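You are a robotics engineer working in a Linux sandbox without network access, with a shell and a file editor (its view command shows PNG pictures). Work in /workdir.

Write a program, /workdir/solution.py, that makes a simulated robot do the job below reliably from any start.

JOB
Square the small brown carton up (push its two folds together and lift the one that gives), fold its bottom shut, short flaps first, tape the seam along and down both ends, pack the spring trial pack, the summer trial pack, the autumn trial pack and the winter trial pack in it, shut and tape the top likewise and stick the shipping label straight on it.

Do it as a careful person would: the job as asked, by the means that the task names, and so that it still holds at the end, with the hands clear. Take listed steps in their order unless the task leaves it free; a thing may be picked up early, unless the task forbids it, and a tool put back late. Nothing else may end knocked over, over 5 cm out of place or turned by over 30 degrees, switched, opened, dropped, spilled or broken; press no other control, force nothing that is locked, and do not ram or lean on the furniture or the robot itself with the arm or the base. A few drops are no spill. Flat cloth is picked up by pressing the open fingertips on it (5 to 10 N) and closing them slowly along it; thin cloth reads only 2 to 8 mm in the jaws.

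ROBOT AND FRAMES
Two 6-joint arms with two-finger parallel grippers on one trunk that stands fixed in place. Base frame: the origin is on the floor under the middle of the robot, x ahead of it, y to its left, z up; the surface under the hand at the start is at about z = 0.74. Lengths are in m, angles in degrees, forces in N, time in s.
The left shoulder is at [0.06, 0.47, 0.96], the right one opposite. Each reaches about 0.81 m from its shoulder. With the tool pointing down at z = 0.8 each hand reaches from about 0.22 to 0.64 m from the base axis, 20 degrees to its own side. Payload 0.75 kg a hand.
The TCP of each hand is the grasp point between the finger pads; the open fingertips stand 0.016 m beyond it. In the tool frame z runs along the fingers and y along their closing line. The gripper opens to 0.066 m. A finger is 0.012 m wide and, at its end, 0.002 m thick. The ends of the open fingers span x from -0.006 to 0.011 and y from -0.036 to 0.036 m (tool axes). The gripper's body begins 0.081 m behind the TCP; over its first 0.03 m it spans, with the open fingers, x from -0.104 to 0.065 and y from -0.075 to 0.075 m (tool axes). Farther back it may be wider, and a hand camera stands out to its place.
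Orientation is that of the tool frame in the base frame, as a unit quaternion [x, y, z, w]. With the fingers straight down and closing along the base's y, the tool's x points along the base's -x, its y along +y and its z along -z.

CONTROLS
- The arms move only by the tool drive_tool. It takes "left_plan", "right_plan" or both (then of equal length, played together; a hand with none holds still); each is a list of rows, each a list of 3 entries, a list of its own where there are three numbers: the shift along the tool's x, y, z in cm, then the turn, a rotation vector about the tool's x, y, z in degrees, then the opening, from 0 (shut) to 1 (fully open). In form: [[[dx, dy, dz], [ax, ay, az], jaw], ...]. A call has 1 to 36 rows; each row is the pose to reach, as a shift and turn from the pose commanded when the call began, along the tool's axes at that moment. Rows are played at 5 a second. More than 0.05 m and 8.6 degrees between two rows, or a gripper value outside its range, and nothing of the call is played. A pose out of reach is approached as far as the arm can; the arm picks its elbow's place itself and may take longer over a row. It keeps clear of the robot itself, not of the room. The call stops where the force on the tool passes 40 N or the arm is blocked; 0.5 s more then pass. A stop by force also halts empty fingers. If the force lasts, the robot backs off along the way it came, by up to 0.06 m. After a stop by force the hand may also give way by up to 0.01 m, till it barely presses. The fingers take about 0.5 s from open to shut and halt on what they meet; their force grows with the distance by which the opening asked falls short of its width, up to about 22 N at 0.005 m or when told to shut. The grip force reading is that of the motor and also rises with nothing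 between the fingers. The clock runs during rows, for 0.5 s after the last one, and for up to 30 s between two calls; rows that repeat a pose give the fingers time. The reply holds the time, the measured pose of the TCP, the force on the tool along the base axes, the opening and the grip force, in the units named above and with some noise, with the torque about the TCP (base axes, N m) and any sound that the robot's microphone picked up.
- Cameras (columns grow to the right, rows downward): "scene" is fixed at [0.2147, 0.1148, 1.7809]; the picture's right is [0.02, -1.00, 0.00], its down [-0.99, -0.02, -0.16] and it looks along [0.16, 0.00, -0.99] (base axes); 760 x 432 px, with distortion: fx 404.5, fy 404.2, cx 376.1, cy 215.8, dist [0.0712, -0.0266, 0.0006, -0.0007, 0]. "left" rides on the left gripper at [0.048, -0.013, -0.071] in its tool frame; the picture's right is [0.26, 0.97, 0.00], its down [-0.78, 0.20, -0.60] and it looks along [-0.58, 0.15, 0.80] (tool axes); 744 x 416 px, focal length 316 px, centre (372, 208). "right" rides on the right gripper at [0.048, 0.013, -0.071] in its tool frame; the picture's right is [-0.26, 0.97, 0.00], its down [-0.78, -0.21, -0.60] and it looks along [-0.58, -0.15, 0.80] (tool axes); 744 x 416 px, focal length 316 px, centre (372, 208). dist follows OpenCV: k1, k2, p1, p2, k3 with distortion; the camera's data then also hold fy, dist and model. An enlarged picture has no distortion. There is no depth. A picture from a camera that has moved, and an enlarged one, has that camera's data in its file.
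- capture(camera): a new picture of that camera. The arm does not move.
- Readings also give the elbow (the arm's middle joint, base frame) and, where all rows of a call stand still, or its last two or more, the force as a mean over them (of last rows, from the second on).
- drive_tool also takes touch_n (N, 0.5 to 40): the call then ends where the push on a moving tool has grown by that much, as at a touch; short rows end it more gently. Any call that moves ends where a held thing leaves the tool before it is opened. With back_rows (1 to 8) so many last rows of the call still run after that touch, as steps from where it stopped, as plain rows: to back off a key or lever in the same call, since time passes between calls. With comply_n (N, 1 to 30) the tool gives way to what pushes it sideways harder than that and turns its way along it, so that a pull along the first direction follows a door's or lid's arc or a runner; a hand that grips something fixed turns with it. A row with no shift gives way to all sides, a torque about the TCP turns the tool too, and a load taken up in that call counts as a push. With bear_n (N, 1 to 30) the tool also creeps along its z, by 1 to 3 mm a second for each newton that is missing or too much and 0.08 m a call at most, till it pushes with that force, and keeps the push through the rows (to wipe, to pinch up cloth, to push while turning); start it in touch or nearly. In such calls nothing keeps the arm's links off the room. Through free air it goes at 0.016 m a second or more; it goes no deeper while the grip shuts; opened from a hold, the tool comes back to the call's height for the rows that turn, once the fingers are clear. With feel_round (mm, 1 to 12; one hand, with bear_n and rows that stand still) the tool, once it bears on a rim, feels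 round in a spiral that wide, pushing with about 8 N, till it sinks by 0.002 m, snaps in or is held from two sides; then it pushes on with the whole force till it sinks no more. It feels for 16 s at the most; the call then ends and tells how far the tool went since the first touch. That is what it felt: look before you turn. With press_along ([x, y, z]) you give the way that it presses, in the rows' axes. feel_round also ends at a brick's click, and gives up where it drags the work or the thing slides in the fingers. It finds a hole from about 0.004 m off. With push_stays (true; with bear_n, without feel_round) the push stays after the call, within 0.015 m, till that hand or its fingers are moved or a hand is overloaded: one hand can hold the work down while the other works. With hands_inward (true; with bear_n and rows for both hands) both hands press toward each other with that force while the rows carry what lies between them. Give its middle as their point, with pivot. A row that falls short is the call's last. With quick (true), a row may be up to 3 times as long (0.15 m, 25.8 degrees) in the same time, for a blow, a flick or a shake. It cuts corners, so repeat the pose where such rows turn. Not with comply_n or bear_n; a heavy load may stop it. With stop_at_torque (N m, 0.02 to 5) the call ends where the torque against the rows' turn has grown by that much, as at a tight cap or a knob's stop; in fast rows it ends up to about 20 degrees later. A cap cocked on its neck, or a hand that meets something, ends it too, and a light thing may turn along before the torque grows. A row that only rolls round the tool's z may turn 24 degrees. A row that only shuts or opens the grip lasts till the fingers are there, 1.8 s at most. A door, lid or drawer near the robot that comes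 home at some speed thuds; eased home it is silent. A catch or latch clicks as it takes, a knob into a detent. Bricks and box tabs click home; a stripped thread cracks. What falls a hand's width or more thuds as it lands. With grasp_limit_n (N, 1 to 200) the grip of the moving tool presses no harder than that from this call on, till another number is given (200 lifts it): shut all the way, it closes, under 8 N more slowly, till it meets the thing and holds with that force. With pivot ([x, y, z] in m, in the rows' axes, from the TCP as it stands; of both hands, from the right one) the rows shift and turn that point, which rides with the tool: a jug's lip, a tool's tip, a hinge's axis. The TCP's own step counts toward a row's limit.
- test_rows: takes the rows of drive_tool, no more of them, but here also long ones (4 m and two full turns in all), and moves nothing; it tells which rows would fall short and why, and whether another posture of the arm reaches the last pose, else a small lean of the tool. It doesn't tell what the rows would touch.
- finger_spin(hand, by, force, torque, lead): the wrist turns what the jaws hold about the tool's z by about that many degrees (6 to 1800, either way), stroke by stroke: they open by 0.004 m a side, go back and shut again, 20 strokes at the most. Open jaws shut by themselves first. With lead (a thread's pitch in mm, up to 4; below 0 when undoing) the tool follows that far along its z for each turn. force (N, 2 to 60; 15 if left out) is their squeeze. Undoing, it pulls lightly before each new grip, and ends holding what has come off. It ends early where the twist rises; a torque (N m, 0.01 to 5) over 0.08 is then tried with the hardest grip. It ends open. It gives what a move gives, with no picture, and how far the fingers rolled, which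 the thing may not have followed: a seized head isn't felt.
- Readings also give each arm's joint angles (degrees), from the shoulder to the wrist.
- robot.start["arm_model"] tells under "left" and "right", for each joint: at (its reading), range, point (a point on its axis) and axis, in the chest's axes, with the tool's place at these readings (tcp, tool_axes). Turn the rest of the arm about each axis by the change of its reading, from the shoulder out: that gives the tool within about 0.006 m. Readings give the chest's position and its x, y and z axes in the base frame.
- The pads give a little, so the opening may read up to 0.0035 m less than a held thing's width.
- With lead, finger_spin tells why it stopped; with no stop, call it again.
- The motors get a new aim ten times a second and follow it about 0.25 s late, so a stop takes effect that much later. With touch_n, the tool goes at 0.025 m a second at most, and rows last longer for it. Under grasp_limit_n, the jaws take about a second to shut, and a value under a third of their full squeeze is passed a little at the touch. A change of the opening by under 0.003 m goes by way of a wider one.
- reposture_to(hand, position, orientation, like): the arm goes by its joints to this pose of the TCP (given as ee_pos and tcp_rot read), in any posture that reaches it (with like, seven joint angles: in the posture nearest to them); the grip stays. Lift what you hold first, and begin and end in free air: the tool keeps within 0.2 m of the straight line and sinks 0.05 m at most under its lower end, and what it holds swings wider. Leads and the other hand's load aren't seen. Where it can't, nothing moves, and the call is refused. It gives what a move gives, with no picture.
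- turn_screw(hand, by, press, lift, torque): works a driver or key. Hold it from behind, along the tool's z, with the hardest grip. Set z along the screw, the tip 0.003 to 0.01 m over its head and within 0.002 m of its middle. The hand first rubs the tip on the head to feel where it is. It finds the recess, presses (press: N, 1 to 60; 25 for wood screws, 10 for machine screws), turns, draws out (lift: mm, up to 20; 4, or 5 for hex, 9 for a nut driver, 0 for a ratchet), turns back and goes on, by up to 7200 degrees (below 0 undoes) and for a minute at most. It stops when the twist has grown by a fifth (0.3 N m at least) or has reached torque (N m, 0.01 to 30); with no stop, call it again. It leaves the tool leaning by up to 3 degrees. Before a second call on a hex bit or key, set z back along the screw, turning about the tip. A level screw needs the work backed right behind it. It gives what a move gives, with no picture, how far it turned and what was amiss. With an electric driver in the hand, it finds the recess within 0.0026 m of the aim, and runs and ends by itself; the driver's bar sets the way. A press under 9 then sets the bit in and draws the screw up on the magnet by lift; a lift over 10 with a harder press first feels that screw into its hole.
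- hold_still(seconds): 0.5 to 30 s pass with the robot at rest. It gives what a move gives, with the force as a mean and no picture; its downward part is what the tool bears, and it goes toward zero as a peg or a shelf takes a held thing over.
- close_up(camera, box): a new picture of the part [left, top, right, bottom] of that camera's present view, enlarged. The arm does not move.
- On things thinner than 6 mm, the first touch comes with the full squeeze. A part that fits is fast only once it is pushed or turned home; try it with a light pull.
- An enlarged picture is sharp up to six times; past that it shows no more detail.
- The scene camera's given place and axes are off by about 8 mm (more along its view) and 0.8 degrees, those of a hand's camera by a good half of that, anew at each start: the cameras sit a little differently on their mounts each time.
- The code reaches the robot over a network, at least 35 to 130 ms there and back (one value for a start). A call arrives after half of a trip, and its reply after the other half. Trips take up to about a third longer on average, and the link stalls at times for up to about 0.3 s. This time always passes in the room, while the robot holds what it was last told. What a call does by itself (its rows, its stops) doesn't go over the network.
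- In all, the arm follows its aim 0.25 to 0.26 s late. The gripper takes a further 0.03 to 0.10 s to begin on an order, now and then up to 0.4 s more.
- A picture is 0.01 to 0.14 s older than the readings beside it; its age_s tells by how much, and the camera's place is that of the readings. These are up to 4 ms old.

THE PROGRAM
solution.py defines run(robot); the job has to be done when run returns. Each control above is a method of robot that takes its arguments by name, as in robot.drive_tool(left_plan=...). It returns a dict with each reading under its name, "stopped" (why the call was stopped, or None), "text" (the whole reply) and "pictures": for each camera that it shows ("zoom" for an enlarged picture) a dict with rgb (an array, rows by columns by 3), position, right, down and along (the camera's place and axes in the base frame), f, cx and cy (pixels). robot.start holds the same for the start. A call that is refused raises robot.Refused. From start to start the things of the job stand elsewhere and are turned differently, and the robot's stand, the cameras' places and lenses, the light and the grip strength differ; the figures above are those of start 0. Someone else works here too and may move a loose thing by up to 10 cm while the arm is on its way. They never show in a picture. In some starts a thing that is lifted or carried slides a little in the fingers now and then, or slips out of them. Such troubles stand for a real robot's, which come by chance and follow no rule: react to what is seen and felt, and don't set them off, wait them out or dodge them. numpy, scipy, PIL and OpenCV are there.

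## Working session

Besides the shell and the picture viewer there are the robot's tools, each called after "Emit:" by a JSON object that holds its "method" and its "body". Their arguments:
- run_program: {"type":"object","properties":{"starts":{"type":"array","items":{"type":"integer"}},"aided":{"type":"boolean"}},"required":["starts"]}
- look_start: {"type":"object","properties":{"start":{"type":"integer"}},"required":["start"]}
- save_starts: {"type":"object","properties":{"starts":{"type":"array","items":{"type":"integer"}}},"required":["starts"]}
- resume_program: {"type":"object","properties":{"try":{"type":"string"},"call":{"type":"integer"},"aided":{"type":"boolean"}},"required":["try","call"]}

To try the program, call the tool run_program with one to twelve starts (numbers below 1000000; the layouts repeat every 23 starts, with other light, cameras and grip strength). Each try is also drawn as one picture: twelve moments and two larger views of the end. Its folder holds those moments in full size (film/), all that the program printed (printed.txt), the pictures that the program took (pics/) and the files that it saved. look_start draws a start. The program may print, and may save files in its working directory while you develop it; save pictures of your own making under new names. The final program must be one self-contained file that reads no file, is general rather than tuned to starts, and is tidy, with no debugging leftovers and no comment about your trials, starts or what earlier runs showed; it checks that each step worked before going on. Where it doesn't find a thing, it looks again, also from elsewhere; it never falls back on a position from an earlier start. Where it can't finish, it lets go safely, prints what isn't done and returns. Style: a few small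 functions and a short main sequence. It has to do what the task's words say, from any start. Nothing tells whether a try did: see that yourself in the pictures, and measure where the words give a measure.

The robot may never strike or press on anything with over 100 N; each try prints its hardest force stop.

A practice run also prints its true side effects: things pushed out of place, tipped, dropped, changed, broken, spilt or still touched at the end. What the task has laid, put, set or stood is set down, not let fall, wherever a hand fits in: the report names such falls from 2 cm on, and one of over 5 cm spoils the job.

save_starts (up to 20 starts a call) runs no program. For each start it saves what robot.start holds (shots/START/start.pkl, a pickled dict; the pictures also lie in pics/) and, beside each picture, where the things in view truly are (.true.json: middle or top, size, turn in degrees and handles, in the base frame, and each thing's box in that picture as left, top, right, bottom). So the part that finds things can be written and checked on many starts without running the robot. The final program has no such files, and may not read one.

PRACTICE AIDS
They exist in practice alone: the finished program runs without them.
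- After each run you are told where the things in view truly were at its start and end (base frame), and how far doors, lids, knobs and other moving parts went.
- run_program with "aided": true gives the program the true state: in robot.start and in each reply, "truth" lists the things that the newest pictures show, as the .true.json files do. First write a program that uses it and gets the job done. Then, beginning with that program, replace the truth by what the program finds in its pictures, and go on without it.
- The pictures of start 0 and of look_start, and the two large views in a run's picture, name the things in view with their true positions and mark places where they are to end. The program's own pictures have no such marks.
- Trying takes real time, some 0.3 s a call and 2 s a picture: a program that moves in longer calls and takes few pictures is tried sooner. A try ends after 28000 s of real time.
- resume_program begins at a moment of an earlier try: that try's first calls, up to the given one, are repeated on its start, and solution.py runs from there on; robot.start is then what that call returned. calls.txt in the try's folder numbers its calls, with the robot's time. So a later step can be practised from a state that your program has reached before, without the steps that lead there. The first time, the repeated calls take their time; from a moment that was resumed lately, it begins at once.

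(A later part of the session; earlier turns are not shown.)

```bash
cd /workdir && sed -n 451,891p src/job.py
```

```text
    rig.go("left", brace(C, 0.04, 0.015), brace(C, 0.11, 0.11), step=0.015); eye.note(91)
    for angle in (104, 116, 124, 131, 137, 143):          # the walls stop dead at 135 degrees
        swing(0, (angle - 4, 0.03), (angle, 0.03)); eye.note(angle); log("    sunk", top - fingertip(rig, "right")[2])
        if top - fingertip(rig, "right")[2] > 0.036:
            break
        off = bear(rig, 18, 1, right=-Z)["right"] @ off
    off = np.eye(4)
    swing(0, (120, 0.027), (100, 0.02, 0.005), (80, 0.01, 0.015), (80, -0.05, 0.03))
    park(rig)


def square_up(rig, eye):
    C, angle = eye.tube(changed=True)
    if angle < 9:
        push_folds(rig, eye)
        C, angle = eye.tube(changed=True)
    elif angle < 45 and not close(C, site(eye, *OPENING), 0.05, 18):
        drag_flat(rig, eye)
        C, angle = eye.tube()
    if 9 <= angle < 65:
        overbend(rig, eye, C, angle)
        C, angle = eye.tube(changed=True)
    if angle < 65:
        raise Failed("the carton has sprung back")


def stand_up(rig, eye):
    """Take the squared carton by its two near short flaps and stand it up with these flaps on top."""
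    def middle():
        C, angle = eye.tube()
        return C @ shift(0.085 * cosd(angle), 0, 0.076)

    def grip(side, M, back=0.0, jaw=0.0):
        lean = np.interp(eye.edge, [0.27, 0.315], [55, 68])
        return M @ finger([mirror(side) * 0.11, -0.095, 0.015], 90 + 12 * mirror(side), lean) @ shift(0, 0, -back), jaw

    M = approach(rig, middle, middle(), lambda s, M: grip(s, lifted(M, 0.1), 0.07)[0])
    both(rig, grip, (lifted(M, 0.022), 0.045, 1.0))
    both(rig, grip, (lifted(M, 0.005), 0, 1.0), step=0.012)
    rig.move(0.0, 0.0)
    if min(rig.width(s) for s in SIDES) < 0.001:
        raise Failed("a short flap is not between the fingers")
    foot = FLAP + HEIGHT / 2
    goal = shift(0, -0.018, foot) @ site(eye, *FOLDING) @ turn(Z, -3)
    swing = [lifted(T, TABLE + 0.03 + foot * sind(a) + WIDTH / 2 * cosd(a) - T[2, 3]) @ turn(X, -a)
             for T, a in zip(between(M, goal, 1, 1, 6), range(15, 91, 15))]
    both(rig, grip, (lifted(M, 0.04),), *[(T,) for T in swing], step=0.015, angle=5)
    eye.standing = lifted(goal, UPSIDE_DOWN - foot)
    both(rig, grip, (lifted(goal, 0.003) @ turn(X, -90),), step=0.008)
    rig.move(1.0, 1.0)
    both(rig, grip, (shift(-0.012, 0, 0.05) @ goal @ turn(X, -82), 0.015, 1.0), step=0.015)
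    park(rig)


def stand_on_end(rig, eye):
    if eye.standing is None:
        stand_up(rig, eye)
    eye.box(OPEN)


# -------------------------------------------------------- moving the carton

def upright(B):
    return B[2, 3] < TABLE + UPRIGHT + 0.01


def bring(rig, eye, state, goal, reach=0.02, angle=7):
    """Pinch the carton by its end walls and shift it until it stands at the goal; returns where it stands."""
    squeeze, up = (0.02, 0.006) if eye.packed else (0.013, 0.015)

    def pinch(side, B, inset, up=0.0):
        lean, swing, roll = (42, np.interp(eye.edge, [0.26, 0.32], [15, 26]), 180) if side == "right" else (30, 0, 0)
        wall = [mirror(side) * (HINGE[0] + BOARD / 2 - inset), 0, 0]
        return B @ shift(0, 0, up - HEIGHT / 2) @ turn(X, swing) @ finger(wall, inward(side), lean, roll)

    B = eye.box(state)[0]
    goal = aim = lifted(site(eye, *goal), B[2, 3] - TABLE)
    for _ in range(3):
        if close(B, goal, reach, angle):
            return B
        B = approach(rig, lambda: eye.box(state)[0], B, lambda s, B: pinch(s, B, -0.04, 0.11))
        both(rig, pinch, (B, -0.025))
        both(rig, pinch, (B, squeeze), step=0.008)
        both(rig, pinch, *[(T, squeeze, up) for T in [B] + between(B, aim, 1, 10)], (aim, squeeze), step=0.012, angle=5)
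        both(rig, pinch, (aim, 0), (aim, -0.028), step=0.008)
        both(rig, pinch, (aim, -0.028, 0.1))
        park(rig)
        B = eye.box(state, aim)[0]
        aim = shift(np.clip(goal[:3, 3] - B[:3, 3], -0.02, 0.02) / 2) @ goal
    if not close(B, goal, 2 * reach, 2 * angle):
        raise Failed("the carton has not followed the hands")
    return B


def roll_over(rig, eye):
    """Pinch the end walls between the shut fingertips, lift the carton and roll it onto its taped bottom."""
    def pinch(side, M, angle, inset=0.018):
        wall = [mirror(side) * (HINGE[0] + BOARD / 2 - inset), 0, 0]
        return M @ turn(X, -angle) @ finger(wall, inward(side), 90 - 38 * cosd(angle), 90 * mirror(side))

    B = bring(rig, eye, SHUT, FOLDING)
    B = approach(rig, lambda: eye.box(SHUT)[0], B, lambda s, B: pinch(s, lifted(B, 0.044), 0, -0.045), 0.0)
    start, end = B @ shift(0, -0.003, -0.061), lifted(site(eye, *PACKING), 0.07)
    high = lifted(end, 0.105)
    both(rig, pinch, (start, 0, -0.025))
    both(rig, pinch, (start, 0), step=0.008)
    both(rig, pinch, (lifted(start, 0.025), 0), (high, 0), step=0.02)
    both(rig, pinch, *[(high, a) for a in np.linspace(0, 180, 27)[1:]], angle=8.5)
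    eye.standing = lifted(end, UPRIGHT - 0.07)
    both(rig, pinch, (lifted(end, 0.03), 180), step=0.02)
    both(rig, pinch, (end, 180), (end, 180, 0), (end, 180, -0.025), step=0.008)
    both(rig, pinch, (lifted(end, 0.17), 180, -0.05))
    park(rig)


def turn_over(rig, eye):
    if not upright(eye.standing):
        roll_over(rig, eye)
    if eye.tape_on_top(eye.box(OPEN)[0]).mean() > 0.7:
        eye.standing = lifted(eye.standing, UPSIDE_DOWN - UPRIGHT)
        raise Failed("the carton has not turned with the hands")


# ------------------------------------------------------------------- flaps

def edge_grip(side, B, angle, u=0.085, jaw=0.0):
    """A hand on its own end of a long flap that is folded by the angle: the left takes the far flap."""
    m = mirror(side)
    return B @ shift(0, -m * HINGE[1], 0) @ turn(X, -m * angle) @ finger([m * u, 0, 0.05], inward(side), 78, 180), jaw


def fold_short_flaps(rig, eye, B, give):
    """Push both short flaps down; the right hand, astride the near long flap, then rolls that over them."""
    def left(B, u, z, jaw=1.0):
        return B @ finger([-u, 0.03 - jaw * JAW / 2, z], 0, 55, 180), jaw

    def right(B, u, z, jaw=1.0, angle=0):
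        return B @ shift(0, -HINGE[1], z) @ turn(X, -angle) @ finger([u, 0, 0.0003 * angle], 180, 48, 180), jaw

    def push(side, B, a, up=0.0, out=0.0):
        u, z = HINGE[0] + out - 0.04 * sind(a) + 0.004 * cosd(a), 0.04 * cosd(a) + 0.004 * sind(a) - 0.005
        return (left if side == "left" else right)(B, u, z + up)

    B = approach(rig, lambda: eye.box(OPEN)[0], B, lambda s, B: push(s, B, 0, 0.09, 0.035)[0])
    both(rig, push, (B, 0, 0.01, 0.025))
    both(rig, push, (B, 0, 0.008), (B, 25, 0.005), (B, 50), (B, 75, -0.002), (B, 90, -0.01), step=0.008); eye.note("short")
    rig.move([left(B, 0.07, -0.011, j) for j in (0.8, 0.6, 0.4, 0.2, 0, 0)] + [left(B, 0.066, -0.018 - give, 0)],
             [right(B, 0.073, -0.007 - give, j) for j in (0.85, 0.7, 0.55, 0.4, 0.25, 0.16)] + [right(B, 0.074, -0.012 - give, 0.16)], step=0.008)
    rig.go("right", right(B, 0.074, -0.015 - give, 0.16, 32), right(B, 0.074, -0.01 - give, 0.16, 50), 0.05, step=0.008, angle=5); eye.note("tucked")
    rig.go("left", left(B, 0.085, 0.015, 0), left(B, 0.14, 0.04, 0), step=0.015)
    return B, [right(B, 0.074, -0.012 - give, 0.12, 34), right(B, 0.074, -0.005, 0.16, 18), right(B, 0.08, 0.012, 0.4, 18)]


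def fold_long_flaps(rig, eye, B, far, unroll):
    """Roll both long flaps down by their ends, so that their creases give."""
    def grips(side, *angles):
        return [edge_grip(side, B, a) for a in angles]

    rig.go("left", edge_grip("left", B, far, 0.145, 0.8), step=0.015)
    rig.go("left", edge_grip("left", B, far, jaw=0.8), 0.0, step=0.012)
    if not 0.001 < rig.width("left") < 0.012:
        raise Failed("the far long flap is not between the fingers")
    rig.go("left", *grips("left", *np.linspace(far, 42, 5)[1:]), step=0.008, angle=6)
    rig.move(grips("left", 50, 55), unroll + [edge_grip("right", B, 18, 0.088, 0.55), 0.0], step=0.012); eye.note("out")
    rig.move(grips("left", 55, 55, 55, 65, 75, 88), grips("right", 20, 35, 50, 62, 74, 88), step=0.008, angle=6); eye.note("near")
    both(rig, edge_grip, (B, 65), (B, 42), (B, 40, 0.085, 0.35), (B, 40, 0.145, 0.35), step=0.012)
    rig.move(**{s: (lifted(edge_grip(s, B, 20, 0.15)[0], 0.05), 1.0) for s in SIDES})
    park(rig)


def fold_flaps(rig, eye):
    """Fold the flaps that are on top, the short ones first; the long ones spring back halfway and hold them."""
    bring(rig, eye, OPEN, FOLDING, 0.05, 14)
    B, (_, far) = eye.box(OPEN)
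    B, unroll = fold_short_flaps(rig, eye, B, 0.0 if upright(B) else 0.006)
    fold_long_flaps(rig, eye, B, far, unroll)
    if min(eye.box(FOLDED)[1]) < 26:
        raise Failed("the flaps have not stayed folded")


# -------------------------------------------------------------------- tape

def gun_grip(G):
    """The pose and posture that take the gun's handle, turned a little where that keeps the wrist off its limits."""
    options = []
    for by in range(-20, 21, 4):
        T = turn(Z, by, apply(G, HANDLE)) @ G @ holding(42)
        for near in ([0, 0, 90, 50, -30, 130], [0, 0, 90, 130, 30, 50]):
            q = [np.array(near, float)]
            for h in (0, 0.04, 0.08, 0.12):
                q.append(joints("right", lifted(T, h), q[-1]) if q[-1] is not None else None)
            if q[-1] is not None and q[1][3] > 0 and q[1][5] > -10:
                options.append((min(20, *[min(margin(p), abs(p[4])) for p in q[1:]]) - 0.4 * abs(by), T, q[3]))
    if not options:
        raise Failed("the tape gun is out of reach")
    return max(options, key=lambda o: o[0])[1:]


def holding(droop):
    """The tool's pose in the gun's frame."""
    return tool(HANDLE, [sind(droop), 0, -cosd(droop)], x=X)


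def take_gun(rig, eye):
    """Lift the tape gun by its handle; returns the pose in which it lay, one clear of the table, and the joint angles there."""
    for _ in range(4):
        G = eye.gun()
        T, q = gun_grip(G)
        rig.repose("right", lifted(T, 0.08), q)
        if eye.gun_stays(G):
            break
        rig.repose("right", rig.rest["right"], posture("right", rig.rest["right"]))
    else:
        raise Failed("the tape gun does not stay where it was seen")
    behind = shift(-0.016 * G[:3, 0]) @ T                 # clear of the roll
    off = settle(rig, "right", lifted(behind, 0.05))
    rig.go("right", (off @ lifted(behind, 0.012), 0.85), off @ lifted(T, 0.002), step=0.012)
    settle(rig, "right", T)
    rig.go("right", 0.0); eye.note("grasp")
    if not 0.017 < rig.width("right") < 0.027:
        raise Failed("the tape gun's handle is not between the fingers")
    rig.load, away = ("right", "the tape gun"), (T[:3, 3] - shoulder("right")) * [1, 1, 0]
    high = shift(0.2 * Z - unit(away) * max(0, np.linalg.norm(away) - 0.4)) @ T
    rig.go("right", lifted(T, 0.06), step=0.01)
    rig.go("right", high, step=0.02)
    return T, high, rig.angles("right")


def return_gun(rig, T, high, q):
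    rig.glide(right=(high, joints("right", high, q)), rate=6)
    rig.go("right", lifted(T, 0.08), lifted(T, 0.04), step=0.02)
    rig.load = None
    rig.go("right", lifted(T, -0.003), None, step=0.006)
    rig.go("right", 1.0)
    rig.go("right", lifted(T, 0.12), step=0.015)
    rig.repose("right", rig.rest["right"], posture("right", rig.rest["right"]))


class Roller:
    """The tape gun in the right hand, steered by its roller in the carton's frame."""

    def __init__(self, rig, B):
        self.rig, self.B, self.held = rig, B, inv(holding(45)) @ shift(0.004, 0, 0)
        self.sag, self.off = np.array([0, 0, 0.012]), np.zeros(3)         # how far to aim off: in free air, and on the carton
        self.force = 12.0                                                 # to aim for on the top
        self.stuck = 0                                                    # lengths of tape heard to unroll since it last tore

    def pose(self, p, pitch):
        """The tool's pose that has the roller at p and the gun pitched forward by so many degrees."""
        return self.B @ shift(p) @ turn(Y, pitch) @ tool([0, 0, 0], -Y, x=-Z) @ shift(-ROLLER) @ inv(self.held)

    def now(self):
        return apply(inv(self.B) @ self.rig.pose("right") @ self.held, ROLLER)

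    def go(self, T, step):
        self.rig.go("right", T, step=step, angle=6)
        self.stuck += len(re.findall(r"\brip\b", self.rig.last["text"]))

    def to(self, u, z, pitch, tries=0, step=0.012):
        """Go through free air to a place in the seam's plane, correcting for the arm's sag."""
        for k in range(tries + 1):
            self.go(self.pose(self.sag + [u, 0, z], pitch), step); self.note()
            error = [u, 0, z] - self.now()
            if np.abs(error).max() > 0.05:
                raise Failed("the tape gun is caught")
            if np.abs(error).max() < 0.004 or k == tries:
                break
            self.sag = np.clip(self.sag + 0.7 * error, -0.025, 0.03)
        self.off = self.sag.copy()

    def press(self, p, pitch, normal, force):
        """Roll to the point p on a face of the carton, pressing on that face."""
        rig, q = self.rig, self.rig.angles("right")
        swing = unit(np.cross(Y, apply(inv(self.B) @ self.pose([0, 0, 0], pitch), [0, 0, 0])))
        swing = swing * (swing @ normal)                  # the gun gives way in the fingers, about them
        T = self.pose(p + self.off - 0.002 * force * swing, pitch)
        self.go(biased("right", T, yielding("right", q, -force * self.B[:3, :3] @ normal, apply(self.held, ROLLER)), q), 0.008)
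        error = p - self.now()
        if normal @ Z:                                    # the top's height tells how far the gun stands out of the hand
            self.held = self.held @ shift(-np.clip(0.5 * error[2], -0.003, 0.003) * X)
            self.force = np.clip(force + 0.4 * (11 - GUN_WEIGHT - rig.force("right")[2]), 10, 22)
        else:
            error -= 0.85 * max(0, error @ normal) * swing / (swing @ normal)
        self.off += 0.6 * (error - (error @ normal) * normal); self.note(p, error)

    def tape(self, normal, pitch, start, end):
        """Roll along the top or an end wall, from one place on it to another."""
        for t in np.linspace(start, end, 2 + int(abs(end - start) / (0.011 if normal @ Z else 0.0075))):
            if normal @ Z:
                self.press(np.array([t, 0, 0.0135]), pitch, normal, self.force)
            else:
                self.press(normal[0] * np.array([0.125, 0.004, 0]) + t * Z, pitch, normal, 12)

    def note(self, *a):
        pass


def hold_shut(rig, eye, B):
    """Press one long flap flat with each hand, then hold both with the left fingers astride the seam."""
    def press(side, B, v, z, jaw=0.0):
        return B @ (finger([0.02, -v, z], 165, 28, 180) if side == "right" else finger([-0.065, v, z], 0, 36)), jaw

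    def fold(side, angle, radius, force):
        T, _ = press(side, B, HINGE[1] - radius * sind(angle) + 0.003 * cosd(angle), radius * cosd(angle) + 0.003 * sind(angle))
        return pushing(rig, side, T, force * B[:3, :3] @ [0, mirror(side) * cosd(angle), -sind(angle)])

    B = approach(rig, lambda: eye.box(FOLDED)[0], B, lambda s, B: press(s, B, 0.05, 0.11)[0], 0.0)
    both(rig, press, (B, 0.05, 0.06))
    both(rig, fold, (38, 0.052, 0), (44, 0.052, 5.5), (58, 0.05, 6.5), (70, 0.046, 7), (82, 0.042, 7), (90, 0.04, 7), step=0.007)
    bear(rig, 17, left=-Z, right=-Z); eye.note("pressed")
    rig.go("left", *[press("left", B, 0.032 - 0.046 * jaw, 0.023, jaw) for jaw in (0, 0.25, 0.5, 0.75, 1)],
           press("left", B, -0.012, -0.002, 1.0), step=0.008)
    bear(rig, 18, left=-Z)
    rig.go("right", press("right", B, 0.036, 0.01), press("right", B, 0.04, 0.09), step=0.015)
    park(rig, "right")
    B = eye.box(SHUT)[0]
    _, v, z = apply(inv(B) @ rig.pose("left"), TIP * Z); log("   astride", round(1000 * v), round(1000 * z))
    if abs(v) > 0.032 or z > 0.021:
        raise Failed("the long flaps are not pressed flat")
    return B


def lay_tape(rig, eye, gun):
    """Roll the tape up the right end wall, along the seam and down the left end wall."""
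    gun.to(0.09, 0.03, -10, 1, 0.02); eye.over_seam()
    gun.to(0.16, 0.035, 15, step=0.02)
    gun.to(0.155, -0.02, 30, step=0.02)
    gun.to(0.141, -0.056, 30, 1)
    gun.tape(X, 30, -0.056, -0.002)
    gun.to(0.137, 0.028, 22)
    gun.to(0.1, 0.028, -10, 1); eye.over_seam()
    gun.tape(Z, -10, 0.1, 0.012)
    if gun.stuck < 4:
        raise Failed("the tape does not stick")
    rig.go("left", lifted(rig.aim["left"], 0.07), step=0.008)
    aside = gun.B @ finger([-0.03, 0.052, 0.015], -62, 50)
    rig.go("left", (lifted(aside, 0.025), 0.0))
    settle(rig, "left", aside)
    rig.go("left", lifted(rig.aim["left"], -0.03), step=0.006)
    bear(rig, 18, left=-Z); eye.note("half", gun)
    gun.tape(Z, -10, 0.004, -0.098)
    gun.to(-0.112, 0.028, -30)
    gun.to(-0.143, 0.015, -54)
    gun.to(-0.141, -0.005, -62, 1); eye.note("round", gun)
    gun.tape(-X, -62, -0.005, -0.062); eye.note("down", gun)
    gun.to(-0.15, -0.03, -58)
    gun.to(-0.15, 0.035, -42, step=0.015)


def tape_seam(rig, eye):
    B = hold_shut(rig, eye, bring(rig, eye, FOLDED, TAPING, 0.018, 5))
    home, gun = take_gun(rig, eye), Roller(rig, B)
    try:
        T = gun.pose([0.175, 0, 0.035], 10)
        rig.glide(right=(T, joints("right", T, EASY)), rate=6)
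        gun.held = inv(rig.pose("right")) @ eye.held_gun(rig.pose("right") @ gun.held)
        lay_tape(rig, eye, gun)
    finally:
        rig.go("left", lifted(rig.pose("left"), 0.08), step=0.012)
        park(rig, "left")
        if rig.load:
            u = gun.now()[0]
            gun.to(u + 0.015 * np.sign(u) * (gun.now()[2] < 0.02), 0.05, -35 if u < -0.1 else 0, step=0.02)
            gun.to(0.0, 0.06, -15, step=0.03)
            gun.to(0.17, 0.045, 0, step=0.03)
            return_gun(rig, *home)
    B = eye.box(SHUT)[0]; log("  tape", ''.join('#' if t else '.' for t in eye.tape_on_top(B)))
    if eye.tape_on_top(B).mean() < 0.9:
        raise Failed("the tape does not cover the seam")
    rig.fly(**{s: B @ finger([0.19 * mirror(s), 0, 0.02], inward(s), 15) for s in SIDES}, jaw=1.0)
    for s in SIDES:
        eye.tape_on_wall(s, B)
    park(rig)


# ------------------------------------------------------------------- label

def take_label(rig, eye):
    """Pinch the end of the label that stands out of the feeder and draw the label off."""
    def pinch(L, x, z=0.0):
        return L @ finger([x - LABEL[0] / 2, 0, z], 0, 70, -90)

    L = eye.label()
    rig.repose("left", pinch(L, -0.1, 0.17), posture("left", pinch(L, -0.1, 0.17), True))
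    for _ in range(4):
        rig.fly(pinch(L, -0.05, 0.08), jaw=0.6, flipped=True)
        L, before = eye.label(), L
        if close(L, before, 0.015, 6):
            break
    rig.go("left", pinch(L, -0.025))
    off = settle(rig, "left", pinch(L, -0.025))
    rig.go("left", off @ pinch(L, 0.018), 0.0, step=0.01); eye.note("pinched")
    rig.go("left", off @ pinch(L, -0.045, 0.015), off @ pinch(L, -0.1, 0.06), off @ pinch(L, -0.11, 0.16), step=0.01)


def put_label(rig, eye, L):
    """Lay the label down at L, hold it with the right hand while the left lets go, and smooth it on."""
    def hold(x, z):
        return L @ finger([0.018 - LABEL[0] / 2 + x, 0, z], 0, 70, -90)

    def rub(x, z, jaw=0.6):
        return L @ finger([x, 0, z], 180, 25, 180), jaw

    take_label(rig, eye)
    rig.fly(hold(0.02, 0.1), flipped=True)
    off = settle(rig, "left", hold(0.02, 0.085)); eye.note("hover")
    rig.go("left", off @ hold(0.02, 0.06), off @ hold(0.006, 0.03), off @ hold(0, 0.008), step=0.006); eye.note("laid")
    rig.fly(right=rub(0.03, 0.08)[0], jaw=0.6)
    rig.go("right", rub(0.03, 0.02))
    rig.go("right", rub(0.03, 0), step=0.006)
    down = bear(rig, 12, right=-Z)["right"][2, 3]; eye.note("held"); log("   down", down)
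    rig.go("left", 0.2, off @ hold(-0.04, 0.006), step=0.005); eye.note("out")
    rig.go("left", (off @ hold(-0.045, 0.008), 0.0), off @ hold(-0.045, -0.004), step=0.008)
    bear(rig, 16, left=-Z); eye.note("alone")
    rig.go("right", rub(0.03, 0.02))
    for jaw in (0.6, 0.25, 0.95):
        rig.go("right", rub(-0.052, 0.02, jaw), rub(-0.052, down, jaw), rub(0.062, down, jaw), rub(0.062, 0.02, jaw), step=0.01); eye.note("rubbed")
    rig.move(hold(-0.06, 0.16), rub(0.05, 0.08))
    rig.repose("left", rig.rest["left"], posture("left", rig.rest["left"]))
    park(rig); eye.note("end")


def stick_label(rig, eye):
    L = eye.box(SHUT)[0] @ shift(0, 0.028, BOARD / 2)
    if eye.label_on(L) is None:
        put_label(rig, eye, L)
    B = eye.box(SHUT)[0]
    L = eye.label_on(B @ shift(0, 0.028, BOARD / 2))
    if L is None:
        raise Failed("the label is not on the carton")
    print("The label lies %.1f degrees off the carton's length." % abs(heading((inv(B) @ L)[:3, 0])))


# --------------------------------------------------------------------- job

STEPS = ([("getting the bearings", get_bearings)] + [("making room", set_aside, name) for name in PACKS]
         + [("squaring the carton up", square_up), ("standing it on end", stand_on_end),
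            ("folding the bottom", fold_flaps), ("taping the bottom", tape_seam),
            ("turning it over", turn_over), ("opening the top", spread_flap)]
         + [("packing the %s pack" % name, pack, name) for name in PACKS]
         + [("folding the top", fold_flaps), ("taping the top", tape_seam), ("sticking the label on", stick_label)])
```

```bash
cd /workdir && sed -n 1,260p src/eye.py
```

```text
# ------------------------------------------------------------------ seeing

COLOURS = {"table": (0, 0), "grey": (0.14, -0.14), "carton": (0.34, -0.49), "tape": (0.52, -0.86), "red": (1.04, -0.22),
           "spring": (-0.32, -0.81), "summer": (0.35, -1.5), "autumn": (0.75, -1.0), "winter": (-0.38, 0.33)}   # log of red and blue over green, less the table's
BROWN, TAPE = {"carton": 1, "tape": 0.2}, {"tape": 1, "autumn": 1, "carton": -0.5}
FINGERS = np.array([[x, way * y, z] for xs, y, z in (((0.008, -0.001), 0.001, 0.0145), ((0.0147, -0.0123), 0.0142, -0.0155))
                    for way in (1, -1) for x in xs])                  # corners of the shut fingers' ends
SQUARE = np.array([[-1, -1], [1, -1], [1, 1], [-1, 1]]) / 2


def grid(xs, ys, z):
    return np.stack(np.broadcast_arrays(np.array(xs)[:, None], np.array(ys), z), -1)


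def bulk(side, q):
    """Balls (x, y, z, radius) that hold an arm and its gripper, without the fingers."""
    elbow, wrist, T = links(side, q)
    path = [shoulder(side), elbow[:3, 3], wrist[:3, 3], apply(T, -0.12 * Z)]
    middles = np.vstack([np.linspace(a, b, 7) for a, b in zip(path, path[1:])])
    return np.vstack([np.c_[middles, np.linspace(0.06, 0.04, 21)], np.c_[apply(T, BODY), np.full(len(BODY), 0.025)]])


def clearance(origin, points, balls):
    """How far the lines of sight from the origin to the points stay clear of the balls."""
    rays = (points - origin) / np.linalg.norm(points - origin, axis=1, keepdims=True)
    return (np.linalg.norm(np.cross(rays[:, None], balls[:, :3] - origin), axis=2) - balls[:, 3]).min(axis=1)


class View:
    """A picture and its camera."""

    def __init__(self, picture, error=np.eye(4), tint=None):
        self.rgb = picture["rgb"]
        self.camera = error @ tool(picture["position"], picture["along"], y=picture["down"])
        self.focal, self.centre = np.array([picture["f"], picture.get("fy", picture["f"])]), np.array([picture["cx"], picture["cy"]])
        self.lens = picture.get("dist", np.zeros(5))
        self.size = np.array(self.rgb.shape[1::-1])
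        smooth = cv2.GaussianBlur(self.rgb.astype(np.float32), (0, 0), 0.8)
        self.light = smooth.mean(axis=2)
        self.chroma = np.log((smooth[..., ::2] + 2) / (smooth[..., 1:2] + 2))
        self.hidden = np.zeros(self.light.shape, np.uint8)
        self.tint = tint or self.table_colour()

    def project(self, points):
        p = (np.asarray(points) - self.camera[:3, 3]) @ self.camera[:3, :3]
        p = p[..., :2] / np.maximum(p[..., 2:], 0.01)
        r = np.minimum((p * p).sum(axis=-1, keepdims=True), 1.5)
        return self.centre + self.focal * p * (1 + r * (self.lens[0] + r * (self.lens[1] + r * self.lens[4])))

    def holds(self, points):
        return (np.abs(self.project(points) / self.size - 0.5) < 0.49).all()

    def scale(self, point):
        """Pixels per metre at a point."""
        return float(self.focal[0] / np.linalg.norm(point - self.camera[:3, 3]))

    def sample(self, image, points):
        return cv2.remap(image, self.project(points).astype(np.float32), None, cv2.INTER_LINEAR)

    def table_colour(self):
        """Chroma and brightness of the table, which tell the camera's colour cast and exposure."""
        points = grid(np.arange(0.33, 0.62, 0.005), np.arange(-0.55, 0.45, 0.005), TABLE)
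        chroma, light = self.sample(self.chroma, points), self.sample(self.light, points)
        blue = (np.linalg.norm(chroma - [-0.15, 0.11], axis=2) < 0.13) & (light > 0.5 * np.percentile(light[light > 0], 75))
        return np.median(chroma[blue], axis=0), np.median(light[blue])

    def hide(self, balls):
        for *middle, radius in balls:
            cv2.circle(self.hidden, tuple(self.project(middle).astype(int).tolist()), int(1.1 * radius * self.scale(middle)), 1, -1)

    def votes(self, **worth):
        """For each pixel, how much it speaks for a thing; worth gives that by colour. The arms speak neither way."""
        worth = {"table": -1.0, "grey": -0.7, **worth}
        plane = grid(np.arange(-2, 2, 0.02), np.arange(-2, 2, 0.02), 0)[..., :2] - COLOURS["grey"]
        odds = {name: sum(np.exp(-np.linalg.norm(plane - depth * (np.array(colour) - COLOURS["grey"]), axis=2) / 0.025) for depth in (0.9, 1.25))
                for name, colour in COLOURS.items()}
        total, where = sum(odds.values()), ((self.chroma - self.tint[0] + 2) / 0.02)[..., ::-1].astype(np.float32)
        vote, grey = (cv2.remap((share / total).astype(np.float32), where, None, cv2.INTER_LINEAR)
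                      for share in (sum(worth.get(name, -0.3) * odds[name] for name in odds if name != "grey"), odds["grey"]))
        white = np.clip(4 * (self.light / self.tint[1] - 1.05), 0, 1)
        return vote + grey * (white * worth.get("white", worth["grey"]) + (1 - white) * worth["grey"] * (1 - self.hidden))

    def silhouette(self, parts, shrink=1):
        """Where a shape is seen that is made of convex parts, each given by its corners."""
        mask = np.zeros(-(-self.size[::-1] // shrink), np.uint8)
        for part in np.round(16 * (self.project(parts) - (shrink - 1) / 2) / shrink).astype(np.int32):
            cv2.fillConvexPoly(mask, cv2.convexHull(part), 1, shift=4)
        return mask

    def fit(self, votes, shape, start, spread, rounds=16):
        """The numbers for which the shape covers the most votes, and how many these are."""
        small = cv2.resize(votes, tuple((-(-self.size // 2)).tolist()), interpolation=cv2.INTER_AREA)
        start, spread = np.array(start, float), np.array(spread, float)

        def score(x):
            return float(small[self.silhouette(shape(*(start + spread * x)), 2).view(bool)].sum()) - 2 * x @ x

        random, mean, cover = np.random.default_rng(0), np.zeros(len(start)), np.eye(len(start))
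        for _ in range(rounds):
            best = np.array(sorted(random.multivariate_normal(mean, cover, 12 + 4 * len(start)), key=score)[-3 - len(start):])
            cover = 0.55 * cover + 0.45 * (best - mean).T @ (best - mean) / len(best)
            mean = best.mean(axis=0)
        return start + spread * mean, score(mean)

    def match(self, votes, parts):
        """How well a shape and the votes agree: 1 if they fill it and end at its outline."""
        inside = self.silhouette(parts)
        reach = 2 * int(0.012 * self.scale(np.mean(parts, axis=(0, 1)))) + 1
        around = cv2.dilate(inside, np.ones((reach, reach), np.uint8)) > inside
        own = np.maximum(votes[inside > 0], 0).sum()
        return float(own / (1 + np.abs(votes[inside > 0]).sum() + 2 * np.maximum(votes[around], 0).sum()))

    def scan(self, votes, size, z, xs, ys, yaws):
        """Place (x, y, yaw) of the level rectangle of this size that holds the most votes and has the fewest around it."""
        xs, ys = (np.arange(low - size[0], high + size[0], 0.004) for low, high in (xs, ys))
        flat, n = self.sample(votes, grid(xs, ys, z)), int(size[0] / 0.004)
        reach = 0.004 * np.arange(-n * 3 // 4 - 4, n * 3 // 4 + 5)
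        found = []
        for yaw in yaws:
            out = (np.abs(apply(turn(Z, -yaw), grid(reach, reach, 0))[..., :2]) - np.array(size) / 2).max(axis=2)
            score = (cv2.filter2D(flat, -1, np.float32(out < 0)) - cv2.filter2D(np.maximum(flat, 0), -1, np.float32(np.abs(out - 0.01) < 0.008)))[n:-n, n:-n]
            i, j = np.unravel_index(score.argmax(), score.shape)
            found.append((score[i, j], xs[i + n], ys[j + n], yaw))
        return max(found)[1:]

    def wedge(self, corners, tip, reach):
        """The pixel of a dark wedge's tip, looked for around where its corners (those at the tip first) are expected, and how sure it is."""
        mm, corners = self.scale(corners[0]) / 1000, self.project(corners)
        hull, end = cv2.convexHull(np.float32(corners), returnPoints=False)[:, 0], corners[:4].mean(axis=0)
        colour = cv2.GaussianBlur(np.float32(self.rgb), (0, 0), 1.2)
        tone = np.log(colour.mean(axis=2) + 1.2 * np.ptp(colour, axis=2) + 8)
        slope = np.array([cv2.Sobel(tone, -1, 1, 0), cv2.Sobel(tone, -1, 0, 1)]) * mm / 4
        slope /= np.linalg.norm(slope, axis=0) + 0.25
        steps = np.arange(-int(1000 * reach * mm), int(1000 * reach * mm) + 1)
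        score, total = np.zeros((len(steps),) * 2), 1e-6
        for i, j in zip(hull, np.roll(hull, -1)):
            along, length = unit(corners[j] - corners[i]), np.linalg.norm(corners[j] - corners[i])
            for p in corners[i] + np.arange(0.7 * mm, length * (min(i, j) < 4), 1.4 * mm)[:, None] * along:
                weight = np.exp(-np.linalg.norm(p - end) / mm / 18)
                across = [cv2.getRectSubPix(part, score.shape, tuple(p)) for part in slope]
                score, total = score + weight * (across[0] * along[1] - across[1] * along[0]), total + weight
        v, u = np.unravel_index(cv2.GaussianBlur(score, (0, 0), 1).argmax(), score.shape)
        return self.project(tip) + steps[[u, v]], score[v, u] / total


# ------------------------------------------------------------------ shapes

def block(T, size):
    """Corners of a block that stands at T."""
    return apply(T, np.array([[*corner, z] for corner in SQUARE for z in (0, 1)]) * size)


def drum(T, radius, low, high):
    return apply(T, [[radius * cosd(a), radius * sind(a), z] for a in range(0, 360, 20) for z in (low, high)])


def lying(x, y, yaw, angle):
    """Frame of the lying carton's lower long wall, given the place of the carton's middle."""
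    return place(x, y, yaw) @ shift(-WIDTH / 2 * cosd(angle), 0, 0)


def tube_shape(x, y, yaw, angle):
    corners = block(np.eye(4), [LENGTH + 0.005, HEIGHT + 2 * FLAP, 1])
    corners = corners * [1, 1, 0.005] + corners[:, 2:] * WIDTH * [cosd(angle), 0, sind(abs(angle))]
    return apply(lying(x, y, yaw, angle), [corners])


def box_shape(z, x, y, yaw, skew, *flaps):
    """The standing carton with its upper hinges at z; its near, right, far and left flaps are folded in by their angles."""
    hinges = np.c_[SQUARE * (2 * np.array(HINGE) + BOARD), np.zeros(4)] @ [[1, 0, 0], [sind(skew), cosd(skew), 0], [0, 0, 1]]
    ends, down, flaps = np.roll(hinges, -1, axis=0), (TABLE - z) * Z, np.array(flaps)[:, None]
    along = (ends - hinges) / np.linalg.norm(ends - hinges, axis=1, keepdims=True)
    up = FLAP * (cosd(flaps) * Z + sind(flaps) * along[:, [1, 0, 2]] * [-1, 1, 0])
    a, b = hinges + 0.004 * along, ends - 0.004 * along
    parts = [np.stack([hinges, ends, ends + down, hinges + down], axis=1), np.stack([a, b, b + up, a + up], axis=1)]
    return apply(place(x, y, yaw, z), np.vstack(parts + [[hinges + down]] * int(z < TABLE + UPRIGHT + 0.01)))


def gun_shape(G):
    """The red parts of the tape gun: the hub of its roll and its handle."""
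    return np.array([drum(G, 0.0365, 0.024, 0.026), np.resize(block(G @ shift(-0.125, -0.0247, -0.014), [0.13, 0.019, 0.028]), (36, 3))])


def tape_shape(G):
    """The tape on the gun: its roll, the gun's roller and the stretch between them."""
    stretch = apply(G, [[x, y, z] for x, y in ((0.054, -0.008), (0.106, -0.049)) for z in (-0.024, 0.024)])
    return np.array([drum(G, 0.055, -0.024, 0.024), drum(G @ shift(ROLLER), 0.0115, -0.024, 0.024), np.resize(stretch, (36, 3))])


# ----------------------------------------------------------- finding things

class Eye:
    """Finds the things of the job, mostly in close-ups of the scene camera."""

    def __init__(self, rig):
        self.rig, self.error, self.whole = rig, np.eye(4), View(rig.look("scene"))
        self.tints, self.edge, self.random = {"scene": self.whole.tint}, None, np.random.default_rng(0)
        self.lying, self.standing = None, None            # the carton as it was last seen
        self.packed = {}                                  # for each pack in the carton, its end and its height

    def view(self, points=None, margin=0.04):
        """A new picture of the whole scene, or a close-up of these points."""
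        box = None
        if points is not None:
            points, size = np.reshape(points, (-1, 3)), self.whole.size
            p = self.whole.project(points)
            half = size * np.max([*((np.ptp(p, axis=0) / 2 + margin * self.whole.scale(points[0])) / size), 1 / 12])
            if half[0] < 0.45 * size[0]:
                middle = np.clip((p.min(axis=0) + p.max(axis=0)) / 2, half, size - half)
                box = np.r_[middle - half, middle + half].astype(int).tolist()
        view = View(self.rig.look("scene", box), self.error, self.tints["scene"])
        for s in SIDES:
            view.hide(bulk(s, self.rig.angles(s)))
            view.hide([[*apply(self.rig.pose(s), [0, y * self.rig.width(s), z]), 0.02 - z / 3] for y in (-0.5, 0.5) for z in (0, -0.035)])
        return view

    def hand_view(self, side):
        view = View(self.rig.look(side), self.rig.pose(side) @ inv(self.rig.reading(side)), self.tints.get(side))
        view.hidden[:] = 1
        return view

    def from_above(self, side, x, y):
        """A picture of a place on the table, taken by a hand."""
        away = np.array([x, y, 0]) - shoulder(side) * [1, 1, 0]
        p = shoulder(side) + unit(away) * np.clip(np.linalg.norm(away) - 0.22, 0.2, 0.42) + 0.07 * Z
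        self.rig.fly(**{side: finger(p, heading(away), 0)}, jaw=1.0)
        view = self.hand_view(side)
        park(self.rig, side)
        return view

    def search(self, what, find, side, *places):
        """Find a thing with the scene camera or, failing that, with a hand's camera from above these places."""
        found = find(self.view(), self.view)
        for x, y in places:
            if found is None:
                view = self.from_above(side, x, y)
                found = find(view, lambda *_: view)
        if found is None:
            raise Failed(what + " is not seen")
        return found

    # calibration

    def choose_rest(self):
        """Have the right arm wait farther out if it would hide the table from the scene camera."""
        work = np.vstack([grid(np.arange(0.27, 0.62, 0.04), np.arange(-0.5, 0.46, 0.04), 0.78).reshape(-1, 3),
                          grid(np.arange(0.24, 0.52, 0.02), np.arange(-0.22, 0.14, 0.02), 0.9).reshape(-1, 3)])
        rests = [self.rig.rest["right"]] + [finger([0.06 + 0.22 * cosd(a), -0.47 - 0.22 * sind(a), 1.0], -a, 30) for a in (25, 50, 75, 95)]
        hidden = [np.mean(clearance(self.whole.camera[:3, 3], work, bulk("right", posture("right", T))) < 0) for T in rests]
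        self.rig.rest["right"] = rests[np.argmin(hidden + 0.015 * np.arange(len(rests)))]

    def showings(self, side):
        """Varied poses in which the scene camera sees the shut fingertips from the side."""
        m, origin, other, poses = mirror(side), self.whole.camera[:3, 3], SIDES[side == "left"], []
        for x, y, z, toward, lean, roll in self.random.uniform([0.28, -0.02, 0.89, -30, 15, -130], [0.52, 0.46, 0.97, 110, 80, 130], (500, 6)):
            T = finger([x, -m * y, z], m * toward, lean, m * roll)
            q, p = posture(side, T), self.whole.project(T[:3, 3])
            if (margin(q) > 12 and q[2] < 140 and abs(q[3]) < 100 and q[4] > 15 and lowest(T) > 0.88
```

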